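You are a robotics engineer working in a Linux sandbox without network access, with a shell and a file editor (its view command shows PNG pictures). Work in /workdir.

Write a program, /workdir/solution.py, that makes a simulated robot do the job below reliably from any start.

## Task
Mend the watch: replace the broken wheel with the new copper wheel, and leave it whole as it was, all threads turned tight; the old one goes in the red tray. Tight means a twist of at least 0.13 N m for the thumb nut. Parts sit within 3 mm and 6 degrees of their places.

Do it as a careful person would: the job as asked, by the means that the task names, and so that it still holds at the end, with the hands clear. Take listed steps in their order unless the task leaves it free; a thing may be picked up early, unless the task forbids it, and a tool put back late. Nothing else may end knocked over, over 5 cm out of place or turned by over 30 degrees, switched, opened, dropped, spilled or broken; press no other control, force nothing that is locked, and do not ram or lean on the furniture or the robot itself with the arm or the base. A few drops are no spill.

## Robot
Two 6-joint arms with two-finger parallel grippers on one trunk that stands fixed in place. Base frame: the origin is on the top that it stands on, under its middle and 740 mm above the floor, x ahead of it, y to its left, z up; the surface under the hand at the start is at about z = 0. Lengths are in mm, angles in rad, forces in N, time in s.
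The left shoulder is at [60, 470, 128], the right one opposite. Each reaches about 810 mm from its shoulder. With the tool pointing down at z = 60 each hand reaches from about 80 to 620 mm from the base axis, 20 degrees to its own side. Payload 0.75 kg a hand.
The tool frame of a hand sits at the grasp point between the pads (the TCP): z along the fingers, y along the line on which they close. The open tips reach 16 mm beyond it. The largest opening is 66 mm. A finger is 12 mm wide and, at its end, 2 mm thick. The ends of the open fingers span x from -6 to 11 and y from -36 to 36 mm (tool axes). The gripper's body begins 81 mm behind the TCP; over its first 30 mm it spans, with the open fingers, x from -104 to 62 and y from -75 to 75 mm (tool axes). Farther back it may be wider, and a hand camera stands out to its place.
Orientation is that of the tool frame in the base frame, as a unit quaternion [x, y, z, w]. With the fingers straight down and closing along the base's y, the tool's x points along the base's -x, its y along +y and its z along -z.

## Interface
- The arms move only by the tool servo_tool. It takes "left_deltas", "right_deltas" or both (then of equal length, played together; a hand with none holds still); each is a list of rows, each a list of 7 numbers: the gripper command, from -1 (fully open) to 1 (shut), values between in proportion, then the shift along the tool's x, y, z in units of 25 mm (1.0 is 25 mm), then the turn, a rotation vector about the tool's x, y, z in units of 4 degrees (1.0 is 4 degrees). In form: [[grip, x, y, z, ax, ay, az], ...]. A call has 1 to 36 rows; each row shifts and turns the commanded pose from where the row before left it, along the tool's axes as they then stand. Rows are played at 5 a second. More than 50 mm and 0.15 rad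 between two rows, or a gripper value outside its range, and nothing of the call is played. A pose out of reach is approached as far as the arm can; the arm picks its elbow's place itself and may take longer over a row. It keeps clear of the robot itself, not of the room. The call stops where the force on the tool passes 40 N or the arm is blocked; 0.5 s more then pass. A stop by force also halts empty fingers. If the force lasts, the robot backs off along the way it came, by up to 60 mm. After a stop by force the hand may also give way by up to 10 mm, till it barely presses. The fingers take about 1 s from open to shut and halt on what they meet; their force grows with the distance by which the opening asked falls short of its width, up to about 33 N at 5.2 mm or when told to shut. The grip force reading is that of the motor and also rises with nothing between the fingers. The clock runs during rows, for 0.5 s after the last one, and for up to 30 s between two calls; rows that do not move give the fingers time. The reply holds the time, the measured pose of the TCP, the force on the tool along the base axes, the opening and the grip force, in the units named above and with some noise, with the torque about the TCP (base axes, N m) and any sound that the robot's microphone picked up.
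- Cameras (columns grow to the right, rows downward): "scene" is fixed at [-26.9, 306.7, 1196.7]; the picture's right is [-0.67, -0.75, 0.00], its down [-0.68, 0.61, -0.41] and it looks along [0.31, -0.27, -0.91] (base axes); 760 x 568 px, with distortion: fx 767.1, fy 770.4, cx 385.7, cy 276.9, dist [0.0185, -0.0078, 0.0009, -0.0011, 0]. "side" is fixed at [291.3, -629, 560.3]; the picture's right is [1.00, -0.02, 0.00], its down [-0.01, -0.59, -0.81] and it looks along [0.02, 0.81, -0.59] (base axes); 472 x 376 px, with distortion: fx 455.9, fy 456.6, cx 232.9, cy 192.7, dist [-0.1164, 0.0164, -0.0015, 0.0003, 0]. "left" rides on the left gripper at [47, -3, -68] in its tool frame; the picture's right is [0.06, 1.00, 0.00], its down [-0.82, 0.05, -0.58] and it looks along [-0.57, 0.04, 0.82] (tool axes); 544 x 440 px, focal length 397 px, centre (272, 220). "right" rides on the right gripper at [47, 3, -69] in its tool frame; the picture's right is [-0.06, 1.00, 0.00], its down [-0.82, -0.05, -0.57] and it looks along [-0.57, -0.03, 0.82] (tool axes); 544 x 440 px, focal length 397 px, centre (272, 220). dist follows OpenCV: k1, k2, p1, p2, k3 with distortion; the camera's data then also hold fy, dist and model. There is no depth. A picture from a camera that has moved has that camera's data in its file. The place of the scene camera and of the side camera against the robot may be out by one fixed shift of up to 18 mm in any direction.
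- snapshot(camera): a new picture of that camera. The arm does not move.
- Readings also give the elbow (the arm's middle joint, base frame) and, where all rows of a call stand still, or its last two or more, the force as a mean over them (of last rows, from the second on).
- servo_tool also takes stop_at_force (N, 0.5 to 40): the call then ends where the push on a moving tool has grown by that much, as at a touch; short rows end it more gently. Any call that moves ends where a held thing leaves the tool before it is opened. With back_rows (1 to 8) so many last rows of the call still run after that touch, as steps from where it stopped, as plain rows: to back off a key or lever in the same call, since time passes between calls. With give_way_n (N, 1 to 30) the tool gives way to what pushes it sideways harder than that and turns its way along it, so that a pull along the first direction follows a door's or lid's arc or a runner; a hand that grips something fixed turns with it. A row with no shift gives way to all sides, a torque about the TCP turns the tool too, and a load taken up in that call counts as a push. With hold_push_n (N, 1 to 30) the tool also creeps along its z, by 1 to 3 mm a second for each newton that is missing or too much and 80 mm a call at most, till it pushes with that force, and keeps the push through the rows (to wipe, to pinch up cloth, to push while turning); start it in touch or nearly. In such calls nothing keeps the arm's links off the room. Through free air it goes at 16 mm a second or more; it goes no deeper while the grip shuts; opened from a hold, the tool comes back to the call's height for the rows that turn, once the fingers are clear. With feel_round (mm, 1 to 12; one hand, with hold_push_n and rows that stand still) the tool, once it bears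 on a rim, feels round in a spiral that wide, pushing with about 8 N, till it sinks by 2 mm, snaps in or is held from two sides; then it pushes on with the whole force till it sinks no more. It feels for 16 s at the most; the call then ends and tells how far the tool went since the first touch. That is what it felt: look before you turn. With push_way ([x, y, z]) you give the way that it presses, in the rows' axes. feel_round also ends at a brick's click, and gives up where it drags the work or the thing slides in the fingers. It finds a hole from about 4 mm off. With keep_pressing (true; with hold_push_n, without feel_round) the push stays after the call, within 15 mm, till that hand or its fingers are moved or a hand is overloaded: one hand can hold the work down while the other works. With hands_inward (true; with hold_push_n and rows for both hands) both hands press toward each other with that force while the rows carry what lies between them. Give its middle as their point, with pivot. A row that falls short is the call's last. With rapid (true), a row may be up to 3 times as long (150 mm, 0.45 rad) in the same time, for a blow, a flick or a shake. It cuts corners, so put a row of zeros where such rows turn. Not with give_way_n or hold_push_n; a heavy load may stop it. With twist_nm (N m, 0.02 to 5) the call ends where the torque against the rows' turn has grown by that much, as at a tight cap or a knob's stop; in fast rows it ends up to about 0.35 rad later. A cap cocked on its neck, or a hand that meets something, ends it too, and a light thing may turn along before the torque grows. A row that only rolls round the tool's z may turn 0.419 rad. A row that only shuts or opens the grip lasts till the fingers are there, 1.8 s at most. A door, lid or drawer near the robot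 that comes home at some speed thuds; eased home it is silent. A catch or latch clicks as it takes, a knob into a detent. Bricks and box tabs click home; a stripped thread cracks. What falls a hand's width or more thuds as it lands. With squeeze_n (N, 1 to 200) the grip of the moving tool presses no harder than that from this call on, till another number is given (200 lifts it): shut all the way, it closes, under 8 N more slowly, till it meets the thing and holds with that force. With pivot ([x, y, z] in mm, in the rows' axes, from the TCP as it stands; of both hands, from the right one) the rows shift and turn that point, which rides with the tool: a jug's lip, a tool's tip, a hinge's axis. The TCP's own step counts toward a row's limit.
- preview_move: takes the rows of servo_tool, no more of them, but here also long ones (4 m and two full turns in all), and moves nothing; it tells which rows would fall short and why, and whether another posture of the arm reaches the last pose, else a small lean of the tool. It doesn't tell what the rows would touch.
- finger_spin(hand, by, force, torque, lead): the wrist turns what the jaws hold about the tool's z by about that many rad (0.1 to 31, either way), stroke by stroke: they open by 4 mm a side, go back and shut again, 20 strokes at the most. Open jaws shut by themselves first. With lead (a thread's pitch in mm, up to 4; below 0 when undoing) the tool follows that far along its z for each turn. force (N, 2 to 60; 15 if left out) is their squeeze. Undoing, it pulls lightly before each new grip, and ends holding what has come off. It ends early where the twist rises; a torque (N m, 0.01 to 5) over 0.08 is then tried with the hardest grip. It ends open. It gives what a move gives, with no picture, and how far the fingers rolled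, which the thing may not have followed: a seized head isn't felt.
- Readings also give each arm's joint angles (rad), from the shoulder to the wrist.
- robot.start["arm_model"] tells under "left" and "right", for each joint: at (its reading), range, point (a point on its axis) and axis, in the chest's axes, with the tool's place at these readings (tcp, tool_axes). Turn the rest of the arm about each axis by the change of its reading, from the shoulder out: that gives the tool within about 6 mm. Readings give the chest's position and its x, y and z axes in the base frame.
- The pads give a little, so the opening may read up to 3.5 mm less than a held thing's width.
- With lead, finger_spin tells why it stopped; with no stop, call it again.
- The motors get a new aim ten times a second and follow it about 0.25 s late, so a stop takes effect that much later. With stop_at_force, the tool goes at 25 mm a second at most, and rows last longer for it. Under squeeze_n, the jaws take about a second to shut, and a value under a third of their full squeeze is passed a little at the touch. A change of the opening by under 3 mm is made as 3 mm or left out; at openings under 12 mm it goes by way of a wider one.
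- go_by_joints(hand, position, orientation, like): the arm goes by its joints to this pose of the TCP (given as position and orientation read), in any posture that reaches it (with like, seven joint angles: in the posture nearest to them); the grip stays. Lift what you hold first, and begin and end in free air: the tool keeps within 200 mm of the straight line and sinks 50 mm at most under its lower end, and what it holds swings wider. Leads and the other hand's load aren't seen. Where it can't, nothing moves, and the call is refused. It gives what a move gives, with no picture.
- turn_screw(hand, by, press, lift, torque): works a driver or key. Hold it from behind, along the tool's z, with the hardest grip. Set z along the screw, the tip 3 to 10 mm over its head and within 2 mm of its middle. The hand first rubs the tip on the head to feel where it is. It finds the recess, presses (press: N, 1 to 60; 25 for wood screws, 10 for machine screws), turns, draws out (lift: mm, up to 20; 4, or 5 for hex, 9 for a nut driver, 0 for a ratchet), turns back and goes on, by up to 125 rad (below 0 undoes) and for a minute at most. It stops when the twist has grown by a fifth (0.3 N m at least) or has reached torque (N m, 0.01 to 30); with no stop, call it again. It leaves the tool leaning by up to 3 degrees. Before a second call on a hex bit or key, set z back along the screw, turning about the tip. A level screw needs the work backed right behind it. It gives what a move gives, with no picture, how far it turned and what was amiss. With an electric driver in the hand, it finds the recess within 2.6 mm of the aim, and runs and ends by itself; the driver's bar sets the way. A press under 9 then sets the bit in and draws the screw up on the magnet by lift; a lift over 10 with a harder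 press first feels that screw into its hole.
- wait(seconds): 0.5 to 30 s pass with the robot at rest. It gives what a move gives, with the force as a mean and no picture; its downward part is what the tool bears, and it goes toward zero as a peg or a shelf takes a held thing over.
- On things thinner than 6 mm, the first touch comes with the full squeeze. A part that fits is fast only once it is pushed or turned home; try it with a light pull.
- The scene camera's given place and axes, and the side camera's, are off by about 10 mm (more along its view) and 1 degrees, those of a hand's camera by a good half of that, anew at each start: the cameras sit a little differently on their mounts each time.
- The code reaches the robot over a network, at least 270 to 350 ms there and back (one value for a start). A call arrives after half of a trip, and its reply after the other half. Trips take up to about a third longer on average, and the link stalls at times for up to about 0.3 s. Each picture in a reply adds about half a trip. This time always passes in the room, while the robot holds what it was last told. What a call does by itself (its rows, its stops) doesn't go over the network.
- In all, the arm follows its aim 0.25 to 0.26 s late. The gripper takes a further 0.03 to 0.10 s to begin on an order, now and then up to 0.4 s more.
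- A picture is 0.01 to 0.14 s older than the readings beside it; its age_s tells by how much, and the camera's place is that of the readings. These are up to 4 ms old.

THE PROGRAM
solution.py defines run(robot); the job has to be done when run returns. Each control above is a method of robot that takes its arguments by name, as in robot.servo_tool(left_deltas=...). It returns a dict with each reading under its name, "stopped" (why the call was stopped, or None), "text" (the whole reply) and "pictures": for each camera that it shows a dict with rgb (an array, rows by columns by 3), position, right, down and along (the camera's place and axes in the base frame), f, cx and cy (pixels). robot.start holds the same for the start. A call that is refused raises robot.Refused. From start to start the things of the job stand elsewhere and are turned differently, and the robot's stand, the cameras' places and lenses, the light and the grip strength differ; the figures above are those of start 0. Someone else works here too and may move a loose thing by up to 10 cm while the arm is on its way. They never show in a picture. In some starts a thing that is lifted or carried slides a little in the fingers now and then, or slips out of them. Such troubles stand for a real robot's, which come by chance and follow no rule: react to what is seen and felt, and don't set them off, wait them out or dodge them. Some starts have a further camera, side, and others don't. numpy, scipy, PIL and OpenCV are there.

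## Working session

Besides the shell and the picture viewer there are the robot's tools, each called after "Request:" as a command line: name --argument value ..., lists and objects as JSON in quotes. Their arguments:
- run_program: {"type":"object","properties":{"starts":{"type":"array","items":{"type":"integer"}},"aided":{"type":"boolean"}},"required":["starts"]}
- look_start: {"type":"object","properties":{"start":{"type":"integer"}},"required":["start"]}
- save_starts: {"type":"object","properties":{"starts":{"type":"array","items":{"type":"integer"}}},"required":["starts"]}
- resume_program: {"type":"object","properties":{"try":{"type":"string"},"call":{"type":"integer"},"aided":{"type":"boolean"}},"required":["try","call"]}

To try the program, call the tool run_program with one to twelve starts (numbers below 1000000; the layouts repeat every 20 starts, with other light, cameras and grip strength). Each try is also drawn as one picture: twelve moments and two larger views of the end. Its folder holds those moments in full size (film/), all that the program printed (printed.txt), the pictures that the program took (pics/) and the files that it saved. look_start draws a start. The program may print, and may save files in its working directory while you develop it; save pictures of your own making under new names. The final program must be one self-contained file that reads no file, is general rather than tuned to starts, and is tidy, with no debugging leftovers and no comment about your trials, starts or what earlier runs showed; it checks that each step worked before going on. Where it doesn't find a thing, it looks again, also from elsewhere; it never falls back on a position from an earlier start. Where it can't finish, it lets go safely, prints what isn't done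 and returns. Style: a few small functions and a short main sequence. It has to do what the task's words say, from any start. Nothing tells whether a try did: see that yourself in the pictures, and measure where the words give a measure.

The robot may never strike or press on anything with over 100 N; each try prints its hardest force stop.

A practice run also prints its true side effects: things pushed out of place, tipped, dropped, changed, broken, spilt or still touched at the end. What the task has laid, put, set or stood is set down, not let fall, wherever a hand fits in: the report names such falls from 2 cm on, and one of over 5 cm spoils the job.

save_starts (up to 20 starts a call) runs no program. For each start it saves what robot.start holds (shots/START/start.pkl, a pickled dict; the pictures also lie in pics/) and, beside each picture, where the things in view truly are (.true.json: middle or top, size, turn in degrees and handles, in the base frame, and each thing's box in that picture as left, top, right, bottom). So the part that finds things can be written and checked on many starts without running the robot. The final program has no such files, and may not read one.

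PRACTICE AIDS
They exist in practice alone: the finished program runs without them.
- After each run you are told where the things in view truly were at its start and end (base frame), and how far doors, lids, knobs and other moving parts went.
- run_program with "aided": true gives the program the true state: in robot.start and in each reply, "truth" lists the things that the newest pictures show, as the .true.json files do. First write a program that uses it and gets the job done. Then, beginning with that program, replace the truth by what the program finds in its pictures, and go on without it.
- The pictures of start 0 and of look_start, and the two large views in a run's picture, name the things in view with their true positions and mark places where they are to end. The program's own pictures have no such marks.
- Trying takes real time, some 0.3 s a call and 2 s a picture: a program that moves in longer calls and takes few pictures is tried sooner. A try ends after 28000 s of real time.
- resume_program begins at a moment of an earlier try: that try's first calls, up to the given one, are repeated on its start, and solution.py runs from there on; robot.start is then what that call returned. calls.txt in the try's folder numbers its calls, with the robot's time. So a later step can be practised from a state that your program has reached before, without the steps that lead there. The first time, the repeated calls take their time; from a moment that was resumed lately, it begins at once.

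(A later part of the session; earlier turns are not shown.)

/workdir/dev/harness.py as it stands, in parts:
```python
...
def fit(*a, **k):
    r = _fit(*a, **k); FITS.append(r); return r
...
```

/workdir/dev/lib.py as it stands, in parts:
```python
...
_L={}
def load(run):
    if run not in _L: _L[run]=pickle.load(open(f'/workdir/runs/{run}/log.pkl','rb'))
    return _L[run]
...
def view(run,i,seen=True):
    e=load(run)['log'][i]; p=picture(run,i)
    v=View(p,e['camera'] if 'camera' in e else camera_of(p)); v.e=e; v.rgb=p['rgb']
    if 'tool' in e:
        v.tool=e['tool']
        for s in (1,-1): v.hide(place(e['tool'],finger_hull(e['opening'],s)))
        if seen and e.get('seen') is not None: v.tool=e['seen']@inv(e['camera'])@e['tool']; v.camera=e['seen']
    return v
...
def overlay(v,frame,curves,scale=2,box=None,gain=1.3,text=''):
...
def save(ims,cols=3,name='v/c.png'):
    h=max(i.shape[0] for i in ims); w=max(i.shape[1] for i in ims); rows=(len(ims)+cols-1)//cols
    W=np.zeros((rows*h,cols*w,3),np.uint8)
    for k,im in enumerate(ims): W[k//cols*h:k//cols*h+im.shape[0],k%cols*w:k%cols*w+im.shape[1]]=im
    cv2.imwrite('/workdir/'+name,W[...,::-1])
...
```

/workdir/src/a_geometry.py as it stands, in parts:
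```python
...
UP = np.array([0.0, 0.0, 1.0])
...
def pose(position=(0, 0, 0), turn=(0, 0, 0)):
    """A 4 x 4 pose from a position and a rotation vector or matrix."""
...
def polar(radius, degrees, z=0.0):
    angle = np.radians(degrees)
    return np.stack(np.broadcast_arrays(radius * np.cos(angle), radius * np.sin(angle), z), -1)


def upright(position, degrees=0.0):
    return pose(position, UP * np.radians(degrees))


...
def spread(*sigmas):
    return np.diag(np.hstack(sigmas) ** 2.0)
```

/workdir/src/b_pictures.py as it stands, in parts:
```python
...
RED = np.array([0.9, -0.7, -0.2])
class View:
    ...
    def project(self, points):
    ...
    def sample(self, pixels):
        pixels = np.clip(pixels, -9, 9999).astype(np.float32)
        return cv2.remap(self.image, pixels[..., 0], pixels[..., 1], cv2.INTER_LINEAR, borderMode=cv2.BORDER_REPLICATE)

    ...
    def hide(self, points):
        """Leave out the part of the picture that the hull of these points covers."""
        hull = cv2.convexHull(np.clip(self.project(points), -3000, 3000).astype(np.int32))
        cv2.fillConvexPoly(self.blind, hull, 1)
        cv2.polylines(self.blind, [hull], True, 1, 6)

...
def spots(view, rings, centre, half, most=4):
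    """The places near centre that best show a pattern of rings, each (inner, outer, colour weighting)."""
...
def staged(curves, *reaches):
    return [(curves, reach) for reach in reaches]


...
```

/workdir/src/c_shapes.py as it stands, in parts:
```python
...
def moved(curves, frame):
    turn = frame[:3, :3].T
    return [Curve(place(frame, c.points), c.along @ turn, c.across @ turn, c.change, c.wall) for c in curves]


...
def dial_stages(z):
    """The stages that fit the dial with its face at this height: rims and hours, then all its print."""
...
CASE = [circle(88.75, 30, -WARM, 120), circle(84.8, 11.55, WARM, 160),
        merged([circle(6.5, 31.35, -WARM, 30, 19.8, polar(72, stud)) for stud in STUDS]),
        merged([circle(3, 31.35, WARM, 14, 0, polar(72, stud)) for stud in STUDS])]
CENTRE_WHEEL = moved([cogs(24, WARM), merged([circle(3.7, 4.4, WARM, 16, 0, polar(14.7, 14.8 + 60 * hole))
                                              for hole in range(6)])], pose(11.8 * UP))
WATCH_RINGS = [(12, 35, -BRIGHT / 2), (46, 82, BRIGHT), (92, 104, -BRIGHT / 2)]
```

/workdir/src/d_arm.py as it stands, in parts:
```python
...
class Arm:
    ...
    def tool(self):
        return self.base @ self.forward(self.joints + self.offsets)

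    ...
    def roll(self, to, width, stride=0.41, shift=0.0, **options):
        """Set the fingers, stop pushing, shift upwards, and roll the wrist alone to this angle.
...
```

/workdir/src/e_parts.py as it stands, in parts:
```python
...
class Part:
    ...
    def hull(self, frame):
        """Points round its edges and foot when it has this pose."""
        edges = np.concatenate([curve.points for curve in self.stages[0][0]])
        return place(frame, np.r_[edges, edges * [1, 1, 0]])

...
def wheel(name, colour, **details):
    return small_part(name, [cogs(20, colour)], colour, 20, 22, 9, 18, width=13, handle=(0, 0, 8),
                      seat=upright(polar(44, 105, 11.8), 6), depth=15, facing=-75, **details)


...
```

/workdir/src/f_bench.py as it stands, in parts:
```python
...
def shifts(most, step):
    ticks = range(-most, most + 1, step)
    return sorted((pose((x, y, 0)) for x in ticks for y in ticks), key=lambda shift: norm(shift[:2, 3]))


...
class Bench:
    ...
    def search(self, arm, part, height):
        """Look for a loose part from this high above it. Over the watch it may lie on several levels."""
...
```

```bash
cd /workdir; python3 dev/sheet.py runs/022_start107 220,224,240,228 2 1.4; python3 - <<'EOF'
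import pickle
d=pickle.load(open('/workdir/runs/022_start107/log.pkl','rb'))
for t in d['log'][224]['r']['truth']: print({k:v for k,v in t.items() if k not in ('box',)})
print(d['log'][217]['r']['text'][:900])
EOF
ls runs/022_start107; grep -h -i 'slipped\|left the tool' runs/02[0-2]*/out.txt | sed 's/  */ /g' | cut -c1-170
```

```text
{'name': 'brass centre wheel', 'centre': [318.0, 61.0, 27.0], 'size': [52.0, 52.0, 29.0], 'yaw': -90.0, 'tilt': 0, 'foot_top_z': [12.0, 41.0]}
{'name': 'copper wheel', 'centre': [171.0, -212.0, 9.0], 'size': [44.0, 44.0, 17.0], 'yaw': 27.0, 'tilt': 0, 'foot_top_z': [0.0, 17.0]}
{'name': 'small steel wheel', 'centre': [298.0, 26.0, 21.0], 'size': [36.0, 36.0, 17.0], 'yaw': 71.0, 'tilt': 0, 'foot_top_z': [12.0, 29.0]}
{'name': 'dial pillar', 'centre': [354.0, -2.0, 22.0], 'size': [13.0, 13.0, 20.0], 'yaw': -95.0, 'tilt': 0, 'foot_top_z': [12.0, 32.0]}
{'name': 'dial ring', 'centre': [315.0, 79.0, 48.0], 'size': [171.0, 173.0, 8.0], 'yaw': -92.0, 'tilt': 18, 'foot_top_z': [7.0, 88.0]}
{'name': 'short hour hand', 'centre': [167.0, 138.0, 5.0], 'size': [19.0, 55.0, 10.0], 'yaw': -119.0, 'tilt': 0, 'foot_top_z': [0.0, 10.0]}
{'name': 'long minute hand', 'centre': [163.0, -13.0, 5.0], 'size': [19.0, 68.0, 10.0], 'yaw': -89.0, 'tilt': 0, 'foot_top_z': [0.0, 10.0]}
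{'name': 'thumb nut', 'centre': [450.0, 242.0, 5.0], 'size': [21.0, 21.0, 10.0], 'yaw': -6.0, 'tilt': 0, 'foot_top_z': [0.0, 10.0]}
{'name': 'thumb nut', 'centre': [419.0, 209.0, 5.0], 'size': [21.0, 21.0, 10.0], 'yaw': -9.0, 'tilt': 0, 'foot_top_z': [0.0, 10.0]}
{'name': 'thumb nut', 'centre': [181.0, 218.0, 5.0], 'size': [21.0, 21.0, 10.0], 'yaw': 6.0, 'tilt': 0, 'foot_top_z': [0.0, 10.0]}
{'name': 'centre cap', 'centre': [218.0, 206.0, 6.0], 'size': [16.0, 16.0, 12.0], 'yaw': -114.0, 'tilt': 0, 'foot_top_z': [0.0, 12.0]}
{'name': 'broken wheel', 'centre': [307.0, 104.0, 21.0], 'size': [44.0, 44.0, 17.0], 'yaw': -66.0, 'tilt': 0, 'foot_top_z': [12.0, 29.0]}
{'name': 'watch scrap', 'top': [281.0, -163.0, 4.0], 'size': [94.0, 74.0], 'yaw': -133.0}
{'name': 'red tray', 'centre': [281.0, -163.0, 10.0], 'size': [100.0, 80.0, 20.0], 'yaw': -133.0, 'tilt': 0, 'foot_top_z': [0.0, 20.0]}
time: 537.4
left_position: [320.1, 201.4, 113.0]
left_orientation: [0.002, 1.0, -0.001, 0.028]
left_contact_force: [1.2, -1.8, 0.3]
left_wrist_torque: [0.09, 0.11, 0.03]
left_opening: 0.0
left_gripper_force: 25.5
left_joint angles: [0.822, 0.091, 0.0, 1.852, -0.042, 1.161, 0.834]
left_elbow: [119.1, 406.1, 421.0]
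right_position: [319.5, -472.2, 204.1]
right_orientation: [0.015, 1.0, 0.002, 0.002]
right_contact_force: [0.1, -0.6, 0.2]
right_wrist_torque: [-0.02, 0.01, -0.02]
right_opening: 66.0
right_gripper_force: 0.0
right_joint angles: [-0.01, -0.328, 0.0, 1.99, 0.003, 1.477, 0.017]
right_elbow: [20.0, -470.0, 430.9]
left joints allow a turn about the tool's z of: [3.84, -2.094]
chest position: [-0.0, -0.2, 127.9]
chest axes: [[1.0, 0.0, 0.0], [0.0, 1.0, 0.0], [0.0, 0.0, 1.0]]
stopped in row 4 (left hand): the held thing left the tool; the commanded pose is now the measured one
calls.txt
film
film.png
log.pkl
out.txt
pics
printed.txt
solution.py
 #203 r t528 roll<stroke [ 23.4 -57.8 41. ] y-32 l0.6 c [12. -5. 2.] F [1. 2. 0.] Tz 0.0 o 0.0 stopped in row 26 (right hand): the held thing left the tool; the commanded
 #220 r t568 roll<stroke [ 45.9 -67.3 42.9] y147 l1.1 c [-9. 7. 16.] F [3. 5. 1.] Tz -0.01 o 0.0 stopped in row 10 (right hand): the held thing left the tool; the command
 #236 r t611 roll<stroke [ 49.9 -67. 43.4] y144 l1.3 c [-13. 7. 14.] F [4. 6. 1.] Tz -0.03 o 0.0 stopped in row 10 (right hand): the held thing left the tool; the command
 #256 r t670 roll<stroke [ 49.5 -68.8 42.2] y141 l0.2 c [-13. 7. 0.] F [3. 5. 1.] Tz -0.05 o 0.0 stopped in row 11 (right hand): the held thing left the tool; the command
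 #269 r t703 roll<stroke [ 47.8 -68.7 45.7] y151 l0.7 c [-9. 9. 13.] F [3. 4. 1.] Tz -0.05 o 0.0 stopped in row 10 (right hand): the held thing left the tool; the command
 #184 r t470 roll<stroke [ 32.1 -76.1 41.2] y58 l2.5 c [ 2. 13. 2.] F [-1. -2. -1.] Tz -0.03 o 0.0 stopped in row 17 (right hand): the held thing left the tool; the comma
 #201 r t518 roll<stroke [ 44.8 -70.3 43.3] y135 l0.5 c [-9. 7. -1.] F [-2. -4. -2.] Tz 0.01 o 0.0 stopped in row 10 (right hand): the held thing left the tool; the comma
 #219 r t570 roll<stroke [ 45.9 -73.5 42.1] y105 l0.7 c [-11. 10. 2.] F [-2. -3. -1.] Tz 0.02 o 0.0 stopped in row 13 (right hand): the held thing left the tool; the comm
 #241 r t635 roll<stroke [ 22.6 -54.2 41.8] y85 l0.6 c [12. -9. 2.] F [1. 2. 1.] Tz -0.03 o 0.0 stopped in row 15 (right hand): the held thing left the tool; the commande
 #255 r t669 roll<stroke [ 45.4 -66.7 44.2] y152 l1.0 c [-8. 7. 10.] F [-2. -3. -1.] Tz 0.02 o 0.0 stopped in row 8 (right hand): the held thing left the tool; the comman
 #195 r t492 roll<stroke [ 49.8 -63.8 45. ] y159 l1.8 c [-14. 1. -2.] F [4. 6. 2.] Tz 0.02 o 0.0 stopped in row 9 (right hand): the held thing left the tool; the commande
 #210 r t532 roll<stroke [ 48.1 -63.1 44.7] y174 l1.6 c [-10. 5. 14.] F [3. 4. 2.] Tz 0.02 o 0.0 stopped in row 7 (right hand): the held thing left the tool; the commande
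 #226 r t575 roll<stroke [ 49.8 -67.4 42. ] y146 l1.0 c [-13. 8. 16.] F [2. 3. 1.] Tz -0.02 o 0.0 stopped in row 10 (right hand): the held thing left the tool; the comman
 #240 r t612 roll<stroke [ 50. -64.8 43.5] y158 l1.4 c [-13. 5. 13.] F [3. 4. 1.] Tz -0.01 o 0.0 stopped in row 9 (right hand): the held thing left the tool; the commande
 #198 r t508 roll<stroke [ 35.1 -47.5 43. ] y-102 l3.8 c [ 1. -14. -0.] F [2. 3. 1.] Tz 0.01 o 0.0 stopped in row 31 (right hand): the held thing left the tool; the comma
 #213 r t542 roll<stroke [ 47.9 -67.2 44.3] y157 l1.5 c [-10. 8. 13.] F [ 4. 2. -1.] Tz 0.0 o 0.0 stopped in row 8 (right hand): the held thing left the tool; the command
 #232 r t599 roll<stroke [ 35.7 -41.5 45.1] y75 l4.1 c [ 0. -20. -2.] F [2. 2. 0.] Tz 0.01 o 0.0 stopped in row 16 (right hand): the held thing left the tool; the command
 #252 r t653 roll<stroke [ 46.5 -68.5 43.1] y140 l1.0 c [-11. 6. -0.] F [2. 3. 1.] Tz -0.01 o 0.0 stopped in row 10 (right hand): the held thing left the tool; the comman
 #270 r t704 roll<stroke [ 48. -69. 43.6] y139 l1.1 c [-11. 7. 1.] F [5. 5. 2.] Tz -0.02 o 0.0 stopped in row 10 (right hand): the held thing left the tool; the commanded
 #283 r t769 roll<stroke [ 22.9 -57.6 41.7] y-23 l1.8 c [12. -5. 1.] F [3. 4. 4.] Tz -0.04 o 0.0 stopped in row 24 (right hand): the held thing left the tool; the command
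 #304 r t814 roll<stroke [ 45.5 -67.5 42.4] y154 l3.1 c [-8. 7. 17.] F [8. 9. 3.] Tz 0.02 o 0.0 stopped in row 8 (right hand): the held thing left the tool; the commanded
 #338 r t902 roll<stroke [ 23.1 -57.4 41. ] y-24 l1.8 c [13. -2. 17.] F [3. 5. 2.] Tz 0.02 o 0.0 stops so far: 1, the hardest at 42 N | stopped in row 24 (right hand): th
 #365 r t983 roll<stroke [ 34.9 -47.3 39.2] y-96 l5.3 c [ 1. -15. 4.] F [12. 16. 5.] Tz -0.02 o 0.0 stops so far: 1, the hardest at 42 N | stopped in row 32 (right hand):
 #373 l t1033 roll<stroke [ 26.9 -72.9 44.1] y40 l3.3 c [ 9. 11. -1.] F [ 5. -7. 2.] Tz -0.03 o 0.0 stopped in row 10 (left hand): the held thing left the tool; the comma
 #426 l t1163 roll<stroke [ 27.4 -72.8 44.8] y39 l3.8 c [10. 8. 15.] F [ 2. -3. 1.] Tz -0.03 o 0.0 stops so far: 1, the hardest at 51 N | stopped in row 10 (left hand): t
 #441 l t1198 roll<stroke [ 24.9 -67.9 43. ] y7 l2.4 c [12. 4. 18.] F [ 3. -4. 1.] Tz -0.04 o 0.0 stops so far: 1, the hardest at 51 N | stopped in row 13 (left hand): th
 #199 r t514 roll<stroke [ 21.9 -57.2 40.1] y-22 l0.7 c [13. -6. 3.] F [1. 3. 0.] Tz 0.0 o 0.0 stopped in row 26 (right hand): the held thing left the tool; the commanded
 #214 l t550 roll<stroke [ 23.2 -67.9 43.2] y12 l0.7 c [14. 4. 15.] F [ 2. -6. 1.] Tz -0.04 o 0.0 stopped in row 11 (left hand): the held thing left the tool; the command
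 #229 r t587 roll<stroke [ 46.5 -68.1 41.1] y142 l0.7 c [-10. 8. 17.] F [5. 8. 2.] Tz 0.0 o 0.0 stopped in row 11 (right hand): the held thing left the tool; the commande
 #249 r t636 roll<stroke [ 47.9 -69.1 44.4] y131 l0.7 c [-11. 10. 14.] F [4. 6. 1.] Tz 0.01 o 0.0 stopped in row 11 (right hand): the held thing left the tool; the comman
 #264 r t675 roll<stroke [ 44.6 -76.4 41.9] y92 l1.6 c [-8. 16. 16.] F [5. 6. 1.] Tz -0.02 o 0.0 stopped in row 15 (right hand): the held thing left the tool; the command
 #180 r t450 roll<stroke [ 23.2 -53.3 41.4] y-48 l1.0 c [12. -9. 2.] F [4. 5. 1.] Tz -0.02 o 0.0 stopped in row 27 (right hand): the held thing left the tool; the command
 #199 r t496 roll<stroke [ 46.5 -66.9 42.8] y151 l1.4 c [-8. 4. 0.] F [5. 4. 1.] Tz -0.05 o 0.0 stopped in row 9 (right hand): the held thing left the tool; the commanded
 #218 r t554 roll<stroke [ 47.5 -69.7 43.9] y131 l1.1 c [-12. 7. -1.] F [4. 4. 1.] Tz -0.05 o 0.0 stopped in row 11 (right hand): the held thing left the tool; the comman
 #237 r t611 roll<stroke [ 47.9 -69.3 43.5] y133 l1.3 c [-12. 6. -1.] F [3. 5. 2.] Tz -0.03 o 0.0 stopped in row 10 (right hand): the held thing left the tool; the comman
 #259 r t679 roll<stroke [ 25.3 -55.1 41.2] y-43 l0.6 c [10. -8. 2.] F [4. 5. 1.] Tz -0.06 o 0.0 stopped in row 26 (right hand): the held thing left the tool; the command
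 !! TROUBLE the cap slipped out of the fingers
 #392 r t872 go<rise [ 54.6 -137.6 89.6] y3 l1.1 c [ 2. 3. 19.] F [2. 2. 1.] Tz 0.01 o 0.0 stopped in row 6 (right hand): the held thing left the tool; the commanded pose
 !! TROUBLE the copper wheel slipped out of the fingers
 #362 l t857 glide<lift [ 5. 279. 14.2] y-1 l0.3 c [ 2. -2. 6.] F [ 2. -0. -0.] Tz 0.06 o 0.0 stopped in row 11 (left hand): the held thing left the tool; the commanded p
 !! TROUBLE the dial slipped out of the fingers
 #787 l t1955 go<travel [-67. 102. 96.4] y1 l0.5 c [-28. 45. 9.] F [ 2. -2. 1.] Tz 0.03 o 0.0 stopped in row 5 (left hand): the held thing left the tool; the commanded po
 !! TROUBLE the cap slipped out of the fingers
 #181 l t433 roll<stroke [ 35.4 -63.6 50. ] y-138 l2.8 c [ 1. -1. 12.] F [-2. 3. -0.] Tz 0.03 o 0.0 stopped in row 6 (left hand): the held thing left the tool; the comman
 !! TROUBLE the left arm was stopped: stopped in row 6 (left hand): the held thing left the tool; the commanded pose is now the measured one
 #245 l t603 glide<set_down [ 5.8 277.3 12.6] y-1 l0.2 c [ 4. -1. 6.] F [-0. -0. 2.] Tz 0.03 o 34.6 stopped in row 10 (left hand): the held thing left the tool; the comma
 !! TROUBLE the dial slipped out of the fingers
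 #639 l t1565 glide<settle [ 30. -55.2 69.3] y-60 l2.1 c [ 1. -2. 14.] F [ 4. -5. 0.] Tz 0.0 o 0.0 stopped in row 8 (left hand): the held thing left the tool; the command
 !! TROUBLE the thumb nut slipped out of the fingers
 #217 l t537 go<travel [ 3. 147.5 95.6] y0 l0.3 c [ 3. 133. 8.] F [ 1. -2. 0.] Tz 0.03 o 0.0 stopped in row 4 (left hand): the held thing left the tool; the commanded pos
 !! TROUBLE the dial slipped out of the fingers
```

View /workdir/v/s.png

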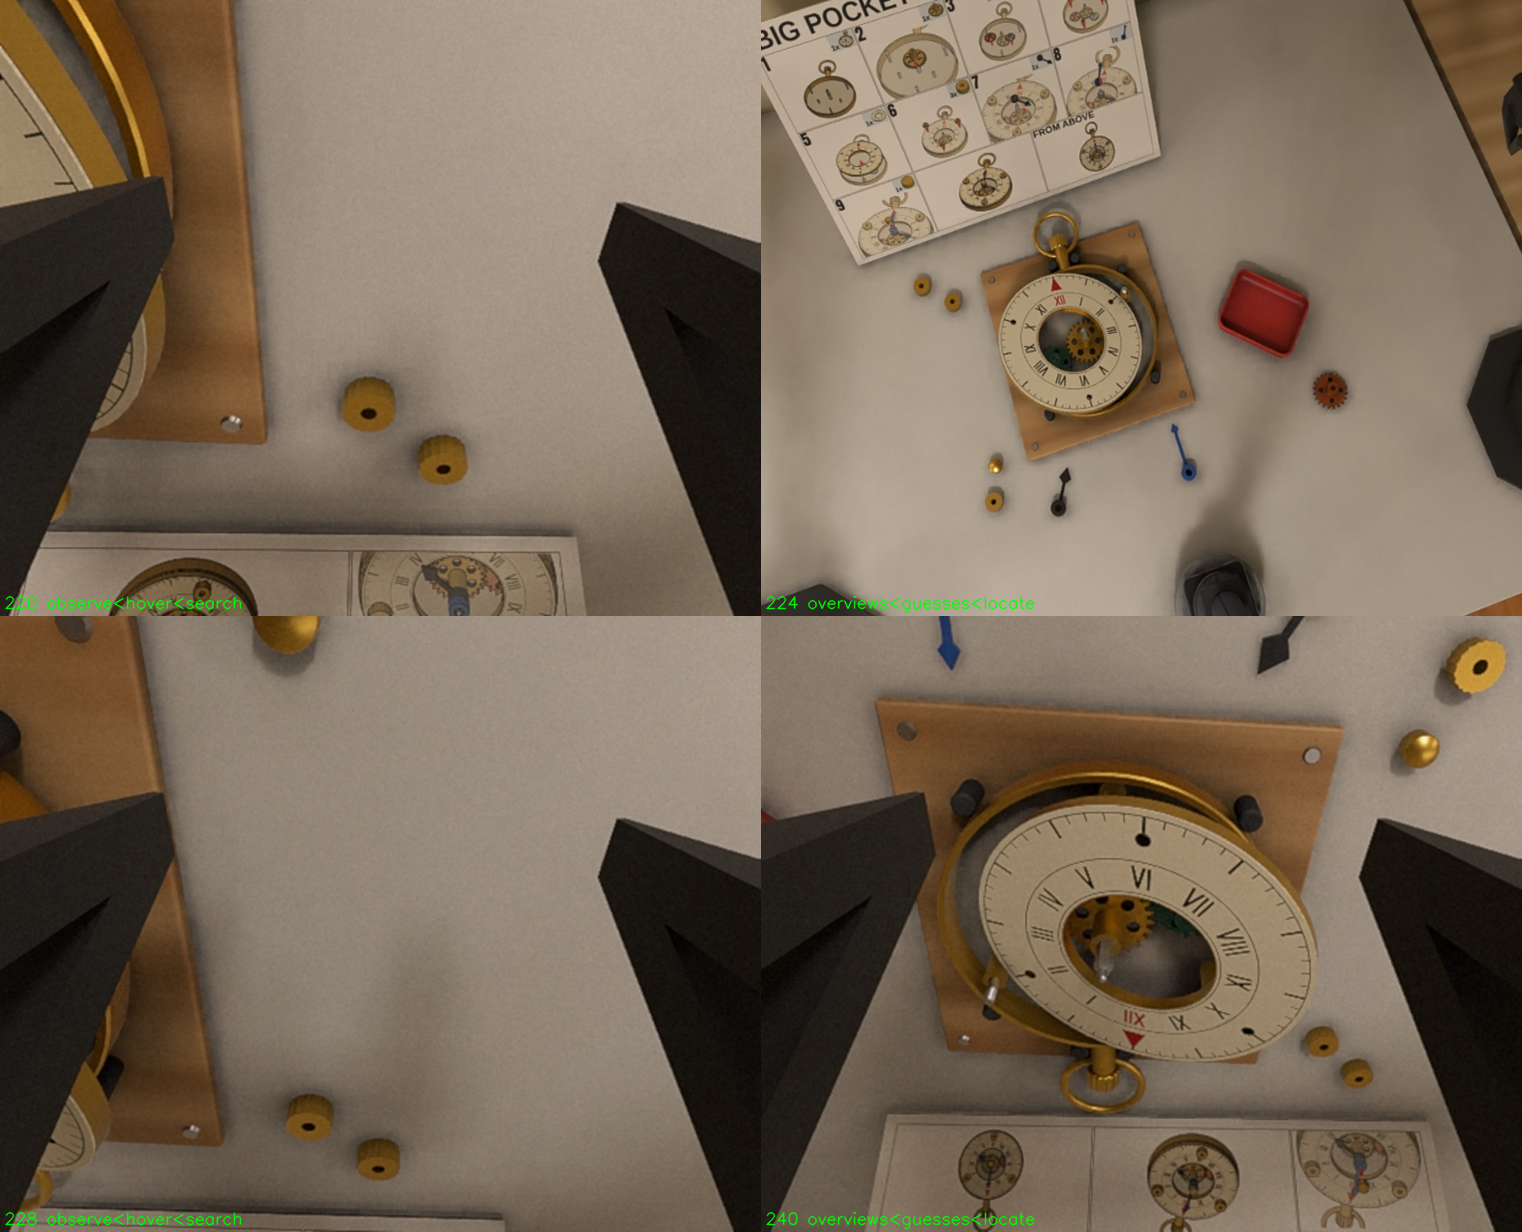

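```bash
cd /workdir; for f in runs/01[4-9]*/out.txt runs/02*/out.txt; do n=$(grep -c 'TROUBLE.*slipped' $f); t=$(grep -o ' t[0-9]* ' $f | tail -1); [ $n -gt 0 ] && { echo "$f $n $t"; grep -B1 'TROUBLE.*slipped' $f | grep -v '^--' | sed 's/  */ /g' | cut -c1-110; }; done; echo; cat runs/022_start106/printed.txt | tail -20; ls runs/022_start107/pics | head -5; python3 - <<'EOF'
# slides: changes in held pose between gauges of the same hold
import re,glob,numpy as np
for f in sorted(glob.glob('/workdir/runs/02[012]*/out.txt')):
    prev=None; ev=[]
    for l in open(f):
        if '> grasp' in l: prev=None; name=' '.join(l.split()[3:])
        m=re.search(r'= gauge True fits \d+ best ([\d.]+)/\d+ held \[(.*?)\]',l)
        if m:
            h=np.array(m[2].split(),float)
            if prev is not None and 'nut' not in name and (abs(h-prev)[:3].max()>1.5 or abs(h-prev)[3:].max()>3): ev.append((name,(h-prev).round(1).tolist(),m[1]))
            if prev is not None and 'nut' in name and abs(h-prev)[:3].max()>1.5: ev.append((name,(h-prev).round(1).tolist()[:3],m[1]))
            prev=h
    if ev: print(f.split('/')[-2],ev)
EOF
```

```text
runs/017_start0/out.txt 2  t1363 
 #344 r t861 go<travel [-150.5 9.3 53.2] y-1 l0.2 c [-3. 5. 9.] F [-1. -2. 0.] Tz 0.0 o 0.0 stopped in row 8 (
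 !! TROUBLE the copper wheel slipped out of the fingers
 #498 l t1213 roll<tighten [37.6 61.2 50.1] y-48 l1.7 c [2. 1. 2.] F [-0. -0. -1.] Tz -0.01 o 0.0 stopped in r
 !! TROUBLE the thumb nut slipped out of the fingers
runs/017_start2/out.txt 1  t1305 
 #534 l t1286 roll<tighten [37. 61.3 49.6] y-62 l1.0 c [ 2. -0. 5.] F [-2. 3. -1.] Tz 0.0 o 0.0 stopped in row
 !! TROUBLE the thumb nut slipped out of the fingers
runs/017_start4/out.txt 1  t1301 
 #514 l t1263 roll<tighten [36. 61.7 49.6] y-49 l0.8 c [ 2. -1. 6.] F [ 2. -2. -2.] Tz -0.03 o 0.0 stopped in 
 !! TROUBLE the thumb nut slipped out of the fingers
runs/017_start7/out.txt 1  t1584 
 #594 l t1390 roll<tighten [39.5 73.2 46. ] y-92 l0.6 c [-3. -9. 6.] F [-1. 2. -0.] Tz 0.0 o 0.0 stopped in ro
 !! TROUBLE the thumb nut slipped out of the fingers
runs/021_start1/out.txt 1  t1839 
 #786 r t1839 glide<set_down [-136.4 110.1 21.9] y-1 l3.8 c [ -9. -9. -25.] F [ 1. -1. 19.] Tz -0.04 o 8.2 sto
 !! TROUBLE the cap slipped out of the fingers
runs/021_start10/out.txt 1  t2507 
 #392 r t872 go<rise [ 54.6 -137.6 89.6] y3 l1.1 c [ 2. 3. 19.] F [2. 2. 1.] Tz 0.01 o 0.0 stopped in row 6 (r
 !! TROUBLE the copper wheel slipped out of the fingers
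runs/021_start4/out.txt 2  t2124 
 #362 l t857 glide<lift [ 5. 279. 14.2] y-1 l0.3 c [ 2. -2. 6.] F [ 2. -0. -0.] Tz 0.06 o 0.0 stopped in row 1
 !! TROUBLE the dial slipped out of the fingers
 #787 l t1955 go<travel [-67. 102. 96.4] y1 l0.5 c [-28. 45. 9.] F [ 2. -2. 1.] Tz 0.03 o 0.0 stopped in row 5
 !! TROUBLE the cap slipped out of the fingers
runs/022_start106/out.txt 2  t2020 
 #245 l t603 glide<set_down [ 5.8 277.3 12.6] y-1 l0.2 c [ 4. -1. 6.] F [-0. -0. 2.] Tz 0.03 o 34.6 stopped in
 !! TROUBLE the dial slipped out of the fingers
 #639 l t1565 glide<settle [ 30. -55.2 69.3] y-60 l2.1 c [ 1. -2. 14.] F [ 4. -5. 0.] Tz 0.0 o 0.0 stopped in 
 !! TROUBLE the thumb nut slipped out of the fingers
runs/022_start107/out.txt 1  t854 
 #217 l t537 go<travel [ 3. 147.5 95.6] y0 l0.3 c [ 3. 133. 8.] F [ 1. -2. 0.] Tz 0.03 o 0.0 stopped in row 4 
 !! TROUBLE the dial slipped out of the fingers

Trouble: the left arm was stopped: stopped in row 6 (left hand): the held thing left the tool; the commanded pose is now the measured one
Trouble: the dial slipped out of the fingers
Trouble: the thumb nut slipped out of the fingers
Trouble: the thumb nut does not sit in its place
000_left.json
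000_left.png
000_right.json
000_right.png
000_scene.json
021_start0 [('copper wheel', [0.0, 0.0, 1.8, -0.0, 0.4, 0.9], '0.93'), ('cap', [-1.8, 0.1, 0.4, 0.0, 0.1, 0.0], '0.54'), ('cap', [0.5, 0.1, -3.9, 0.0, 0.7, 0.0], '0.63'), ('cap', [0.6, 0.0, -1.6, 0.0, 0.4, 0.0], '1.00'), ('cap', [1.5, 0.0, -5.1, 0.0, 0.9, 0.1], '1.00'), ('cap', [-3.1, 0.8, -0.4, 0.1, 0.0, 0.0], '0.47'), ('cap', [3.2, -0.7, 0.2, -0.1, 0.1, 0.1], '0.68')]
021_start1 [('cap', [0.3, 0.0, -3.2, 0.0, 0.1, 0.0], '0.98'), ('cap', [2.0, -0.1, -2.6, 0.0, 0.1, 0.0], '0.60'), ('cap', [-0.9, 0.0, 2.0, 0.0, 0.3, 0.0], '0.78')]
021_start10 [('cap', [0.7, 0.1, -1.7, 0.0, 0.3, 0.0], '1.00'), ('copper wheel', [0.1, 0.1, 2.2, -0.1, 0.3, 0.2], '0.96'), ('cap', [-0.6, 0.0, 1.7, 0.0, -0.2, 0.0], '0.77'), ('cap', [0.7, -0.1, -2.9, 0.0, -0.1, 0.0], '0.98'), ('cap', [-0.7, 0.1, 1.7, 0.1, 0.1, 0.0], '0.87'), ('cap', [-3.5, -0.1, 4.6, 0.0, -1.4, 0.0], '0.56'), ('cap', [3.2, 0.1, -4.0, 0.0, 0.9, 0.0], '0.80'), ('cap', [-0.7, 0.0, 2.8, 0.0, -0.9, -0.1], '0.96'), ('cap', [-1.4, 0.0, 1.6, 0.0, -0.5, 0.0], '1.00')]
021_start2 [('thumb nut', [0.0, 0.1, 1.7], '0.83'), ('copper wheel', [0.0, 0.0, 3.1, -0.1, 0.1, 0.9], '0.94'), ('copper wheel', [-0.2, 0.0, 4.5, 0.0, -0.3, 0.0], '0.95')]
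021_start4 [('thumb nut', [-0.1, 0.1, 2.1], '0.71')]
022_start102 [('broken wheel', [0.1, 0.0, -0.2, 0.1, 0.0, -5.1], '0.87')]
022_start105 [('cap', [-1.0, 0.1, 1.9, 0.1, -0.2, 0.0], '1.00'), ('broken wheel', [0.1, 0.0, -0.2, 0.3, -0.2, -4.4], '0.86'), ('copper wheel', [0.3, 0.1, 5.7, 0.1, 0.2, -0.5], '0.86')]
022_start106 [('thumb nut', [-0.5, 0.1, 2.1], '0.72')]
022_start109 [('broken wheel', [0.0, 0.0, 0.1, -0.5, 0.5, 6.3], '0.81'), ('copper wheel', [0.3, -0.1, 5.6, 0.0, 0.2, 1.0], '0.84')]
022_start111 [('cap', [-1.5, 0.2, 3.0, 0.0, -0.4, 0.0], '0.87'), ('hour hand', [-0.1, 0.0, 0.3, 0.0, 0.1, 3.3], '0.95')]
022_start112 [('thumb nut', [0.2, -0.3, 2.0], '0.59')]
022_start117 [('cap', [-0.6, 0.0, 1.6, -0.1, -0.3, 0.0], '0.82')]
```

```bash
cd /workdir; cat > dev/t22.py <<'EOF'
exec(open('/workdir/dev/lib.py').read())
ims=[]
new=wheel('c',RED)
for run,i,kind in (('022_start105',372,0),('022_start103',353,0),('022_start112',372,0),('022_start106',375,1),('022_start105',339,1),('022_start108',347,1)):
    v=view(run,i)
    if kind: v.hide(new.hull(v.tool@v.e['held']))
    best_=max(((fit(v,staged(moved(CENTRE_WHEEL,upright((0,0,0),t))+CASE*kind,3,2),np.eye(4),spread(.3,.3,.3,.002,.002,.002)),t) for t in np.arange(-12,12.1,1.5)),key=lambda x:x[0].share)
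    C=moved(CENTRE_WHEEL,upright((0,0,0),best_[1]))+CASE*kind
    # wrong fits
    W=[fit(v,staged(C,10,5,3,2),s,spread(.5,.5,.5,.005,.005,.005)) for s in shifts(24,4)]
    W=[w for w in W if norm(w.pose[:2,3])>2]
    print(run,i,best_[1],best_[0].share,best_[0].count,'wrong',sorted((round(w.share,2),w.count) for w in W)[-3:])
    ims.append(overlay(v,np.eye(4),C,1,None,1.8))
save(ims,3)
EOF
python3 dev/t22.py
```

```text
022_start105 372 0.0 0.5170940170940171 121 wrong [(np.float64(0.23), 19), (np.float64(0.25), 42), (np.float64(0.26), 39)]
022_start103 353 0.0 0.5481171548117155 131 wrong [(np.float64(0.26), 30), (np.float64(0.3), 37), (np.float64(0.38), 44)]
022_start112 372 0.0 0.5942028985507246 123 wrong [(np.float64(0.39), 48), (np.float64(0.4), 33), (np.float64(0.44), 37)]
022_start106 375 -1.5 0.5520231213872833 191 wrong [(np.float64(0.14), 29), (np.float64(0.14), 48), (np.float64(0.16), 51)]
022_start105 339 0.0 0.5822784810126582 184 wrong [(np.float64(0.18), 50), (np.float64(0.19), 65), (np.float64(0.22), 66)]
022_start108 347 0.0 0.5693950177935944 160 wrong [(np.float64(0.24), 67), (np.float64(0.24), 70), (np.float64(0.29), 81)]
```

View /workdir/v/c.png

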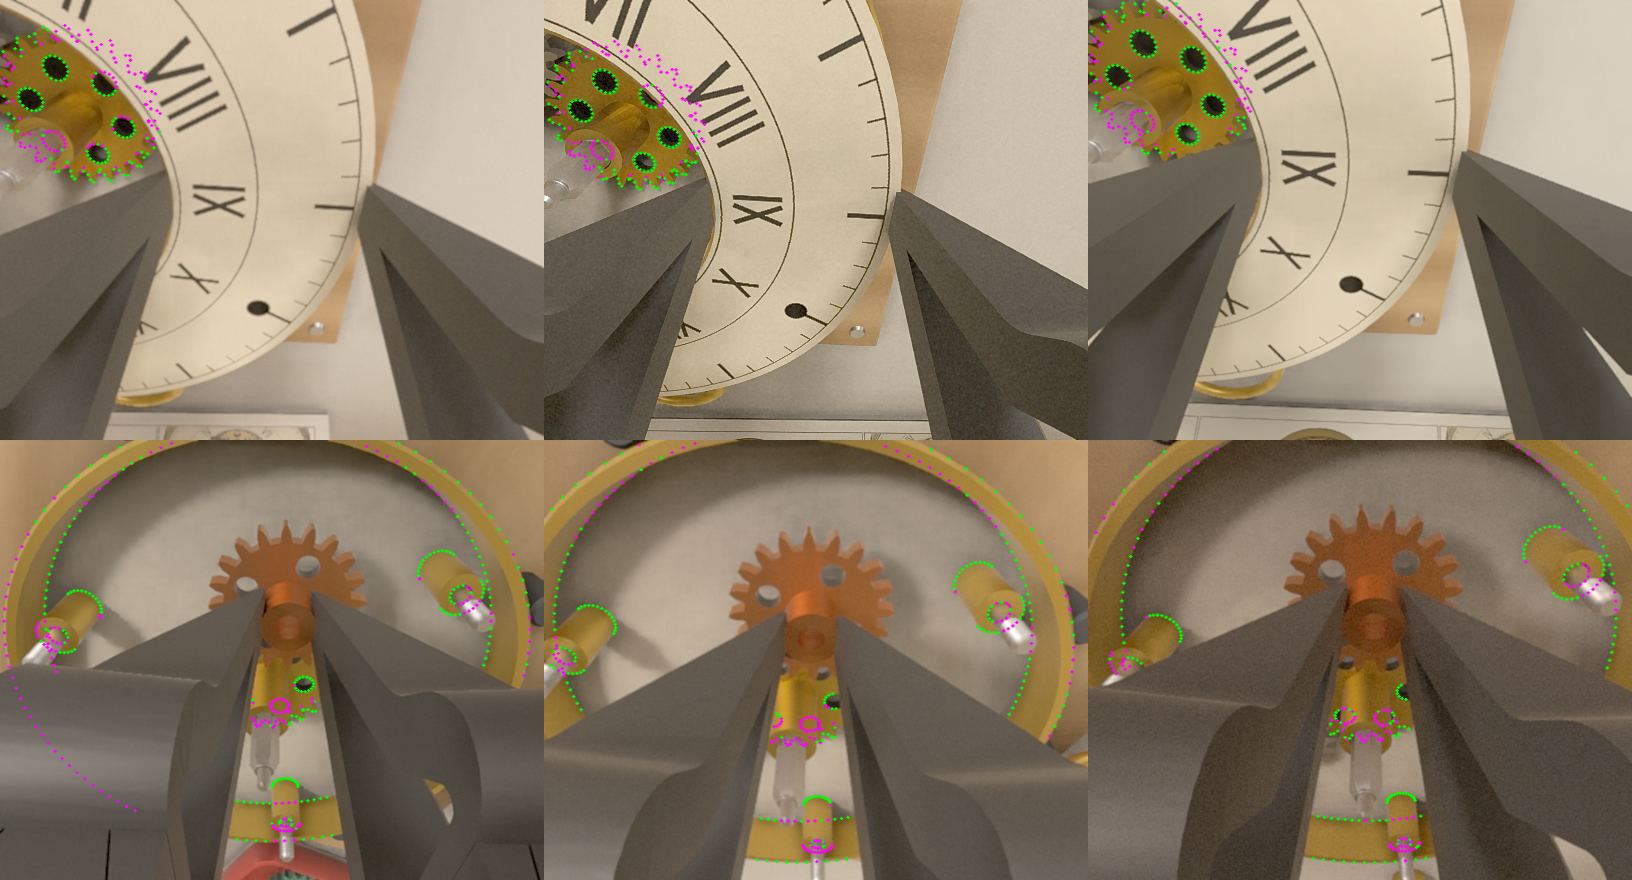

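```bash
cd /workdir; cat > dev/t23.py <<'EOF'
exec(open('/workdir/dev/lib.py').read())
PINK=np.array([.5,-1,.5])
import glob
seen=set()
for f in sorted(glob.glob('/workdir/runs/02[0-2]*/log.pkl'))+sorted(glob.glob('/workdir/runs/017*/log.pkl')):
    run=f.split('/')[-2]; L=load(run)['log']
    for i,e in enumerate(L[:30]):
        if e['name']=='snapshot' and 'find_watch' in e['stack']:
            v=view(run,i); out=[]
            for c in spots(v,WATCH_RINGS,np.array([330,0,40.]),300):
                ring=np.log(v.sample(v.project(c+polar(np.array([[67.],[70],[73]]),np.arange(360))))).mean(0)@PINK
                r=gaussian_filter1d(ring,2,mode='wrap'); a=r.argmax(); rest=np.roll(r,-a)[15:-15].max(); med=np.median(r)
                g=upright(c-40*UP,a)
                fs=[fit(v,dial_stages(40)[k:],g,spread(4,4,1,.01,.01,.06)) for k in (2,1)]
                out.append('a%d %.2f/%.2f sh %.2f %.2f'%(a,r.max()-med,rest-med,fs[0].share,fs[1].share))
            print(run,i,e['kw']['camera'],' | '.join(out[:3]))
    _L.clear()
EOF
python3 dev/t23.py
```

```text
020_start0 6 scene a359 0.30/0.00 sh 0.53 0.53 | a184 0.12/0.01 sh 0.16 0.18 | a328 0.25/0.02 sh 0.07 0.07
020_start1 6 scene a357 0.41/0.00 sh 0.73 0.73 | a329 0.22/0.01 sh 0.07 0.06 | a179 0.10/0.01 sh 0.13 0.13
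020_start13 6 scene a357 0.38/0.01 sh 0.59 0.58 | a176 0.10/0.01 sh 0.16 0.16 | a319 0.13/0.10 sh 0.08 0.08
020_start2 6 scene a357 0.37/0.01 sh 0.71 0.71 | a176 0.11/0.01 sh 0.16 0.13 | a0 0.03/0.02 sh 0.07 0.07
020_start4 6 scene a357 0.37/0.01 sh 0.75 0.75 | a332 0.03/0.02 sh 0.09 0.09 | a179 0.14/0.01 sh 0.13 0.11
020_start6 6 scene a359 0.36/0.01 sh 0.75 0.75 | a178 0.11/0.01 sh 0.16 0.17 | a297 0.03/0.01 sh 0.11 0.12
020_start7 6 scene a358 0.42/0.01 sh 0.60 0.60 | a178 0.15/0.01 sh 0.15 0.14 | a285 0.02/0.01 sh 0.09 0.10
020_start9 6 scene a357 0.34/0.01 sh 0.70 0.70 | a180 0.10/0.01 sh 0.12 0.15 | a304 0.25/0.14 sh 0.09 0.08
021_start0 6 scene a359 0.30/0.00 sh 0.53 0.53 | a184 0.12/0.01 sh 0.16 0.18 | a328 0.25/0.02 sh 0.07 0.08
021_start1 6 scene a357 0.41/0.00 sh 0.73 0.73 | a329 0.22/0.01 sh 0.07 0.06 | a179 0.10/0.01 sh 0.13 0.13
021_start10 9 scene a356 0.32/0.01 sh 0.62 0.62 | a223 0.02/0.02 sh 0.07 0.10 | a177 0.14/0.01 sh 0.14 0.15
021_start17 6 scene a358 0.24/0.01 sh 0.75 0.75 | a179 0.15/0.02 sh 0.15 0.15 | a164 0.05/0.01 sh 0.03 0.03
021_start2 6 scene a357 0.37/0.01 sh 0.71 0.71 | a176 0.11/0.01 sh 0.16 0.14 | a0 0.03/0.02 sh 0.07 0.08
021_start4 6 scene a357 0.37/0.01 sh 0.75 0.75 | a332 0.03/0.02 sh 0.09 0.09 | a179 0.14/0.01 sh 0.12 0.12
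022_start102 6 scene a356 0.37/0.00 sh 0.77 0.77 | a177 0.13/0.03 sh 0.15 0.15 | a0 0.11/0.09 sh 0.09 0.11
022_start103 6 scene a358 0.28/0.01 sh 0.70 0.70 | a174 0.10/0.01 sh 0.12 0.12 | a199 0.02/0.01 sh 0.12 0.12
022_start105 6 scene a359 0.21/0.00 sh 0.54 0.54 | a182 0.15/0.01 sh 0.15 0.15 | a134 0.01/0.01 sh 0.10 0.10
022_start106 6 scene a359 0.24/0.00 sh 0.74 0.74 | a295 0.02/0.01 sh 0.08 0.09 | a174 0.09/0.02 sh 0.14 0.13
022_start107 6 scene a357 0.43/0.01 sh 0.62 0.61 | a179 0.14/0.01 sh 0.14 0.12 | a286 0.02/0.02 sh 0.07 0.07
022_start108 6 scene a358 0.39/0.01 sh 0.71 0.71 | a335 0.01/0.01 sh 0.10 0.10 | a180 0.14/0.01 sh 0.12 0.12
022_start109 6 scene a358 0.25/0.01 sh 0.74 0.74 | a100 0.06/0.05 sh 0.05 0.04 | a308 0.04/0.01 sh 0.07 0.08
022_start111 6 scene a0 0.28/0.00 sh 0.36 0.37 | a187 0.05/0.03 sh 0.09 0.11 | a179 0.14/0.01 sh 0.14 0.15
022_start111 9 left a324 0.02/0.02 sh 0.03 0.04 | a297 0.04/0.02 sh 0.06 0.05
022_start111 13 right a86 0.02/0.01 sh 0.10 0.08 | a91 0.01/0.01 sh 0.09 0.10 | a107 0.01/0.01 sh 0.05 0.05
022_start111 17 left a0 0.24/0.00 sh 0.71 0.71 | a309 0.01/0.01 sh 0.07 0.07 | a247 0.01/0.01 sh 0.07 0.07
022_start112 6 scene a358 0.41/0.00 sh 0.71 0.70 | a178 0.12/0.02 sh 0.15 0.14 | a302 0.21/0.08 sh 0.06 0.06
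022_start114 6 scene a357 0.30/0.00 sh 0.69 0.69 | a326 0.44/0.14 sh 0.09 0.08 | a73 0.03/0.02 sh 0.13 0.13
022_start117 6 scene a358 0.38/0.00 sh 0.69 0.69 | a178 0.15/0.01 sh 0.16 0.15 | a96 0.05/0.03 sh 0.07 0.07
022_start118 6 scene a356 0.38/0.01 sh 0.63 0.62 | a194 0.02/0.01 sh 0.10 0.11 | a270 0.47/0.13 sh 0.10 0.10
017_start0 6 scene a359 0.30/0.00 sh 0.54 0.54 | a184 0.12/0.01 sh 0.16 0.16 | a328 0.25/0.02 sh 0.07 0.07
017_start1 6 scene a357 0.41/0.00 sh 0.73 0.73 | a329 0.22/0.01 sh 0.07 0.06 | a179 0.10/0.01 sh 0.13 0.13
017_start2 6 scene a357 0.37/0.01 sh 0.71 0.71 | a176 0.11/0.01 sh 0.15 0.14 | a0 0.03/0.02 sh 0.07 0.07
017_start3 6 scene a357 0.34/0.00 sh 0.59 0.59 | a168 0.04/0.03 sh 0.07 0.09 | a181 0.12/0.01 sh 0.16 0.13
017_start4 6 scene a357 0.37/0.01 sh 0.75 0.75 | a332 0.03/0.02 sh 0.09 0.09 | a179 0.14/0.01 sh 0.12 0.11
017_start5 6 scene a357 0.33/0.01 sh 0.74 0.74 | a175 0.12/0.01 sh 0.13 0.15 | a128 0.02/0.01 sh 0.09 0.10
017_start6 6 scene a359 0.36/0.01 sh 0.75 0.75 | a178 0.11/0.01 sh 0.16 0.17 | a297 0.03/0.01 sh 0.11 0.12
017_start7 6 scene a358 0.42/0.01 sh 0.60 0.60 | a178 0.15/0.01 sh 0.15 0.13 | a285 0.02/0.01 sh 0.07 0.10
017_start8 6 scene a357 0.35/0.01 sh 0.67 0.66 | a173 0.06/0.03 sh 0.02 0.02 | a179 0.10/0.01 sh 0.12 0.12
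017_start9 6 scene a357 0.35/0.01 sh 0.70 0.70 | a180 0.10/0.02 sh 0.12 0.15 | a304 0.25/0.14 sh 0.09 0.09
```

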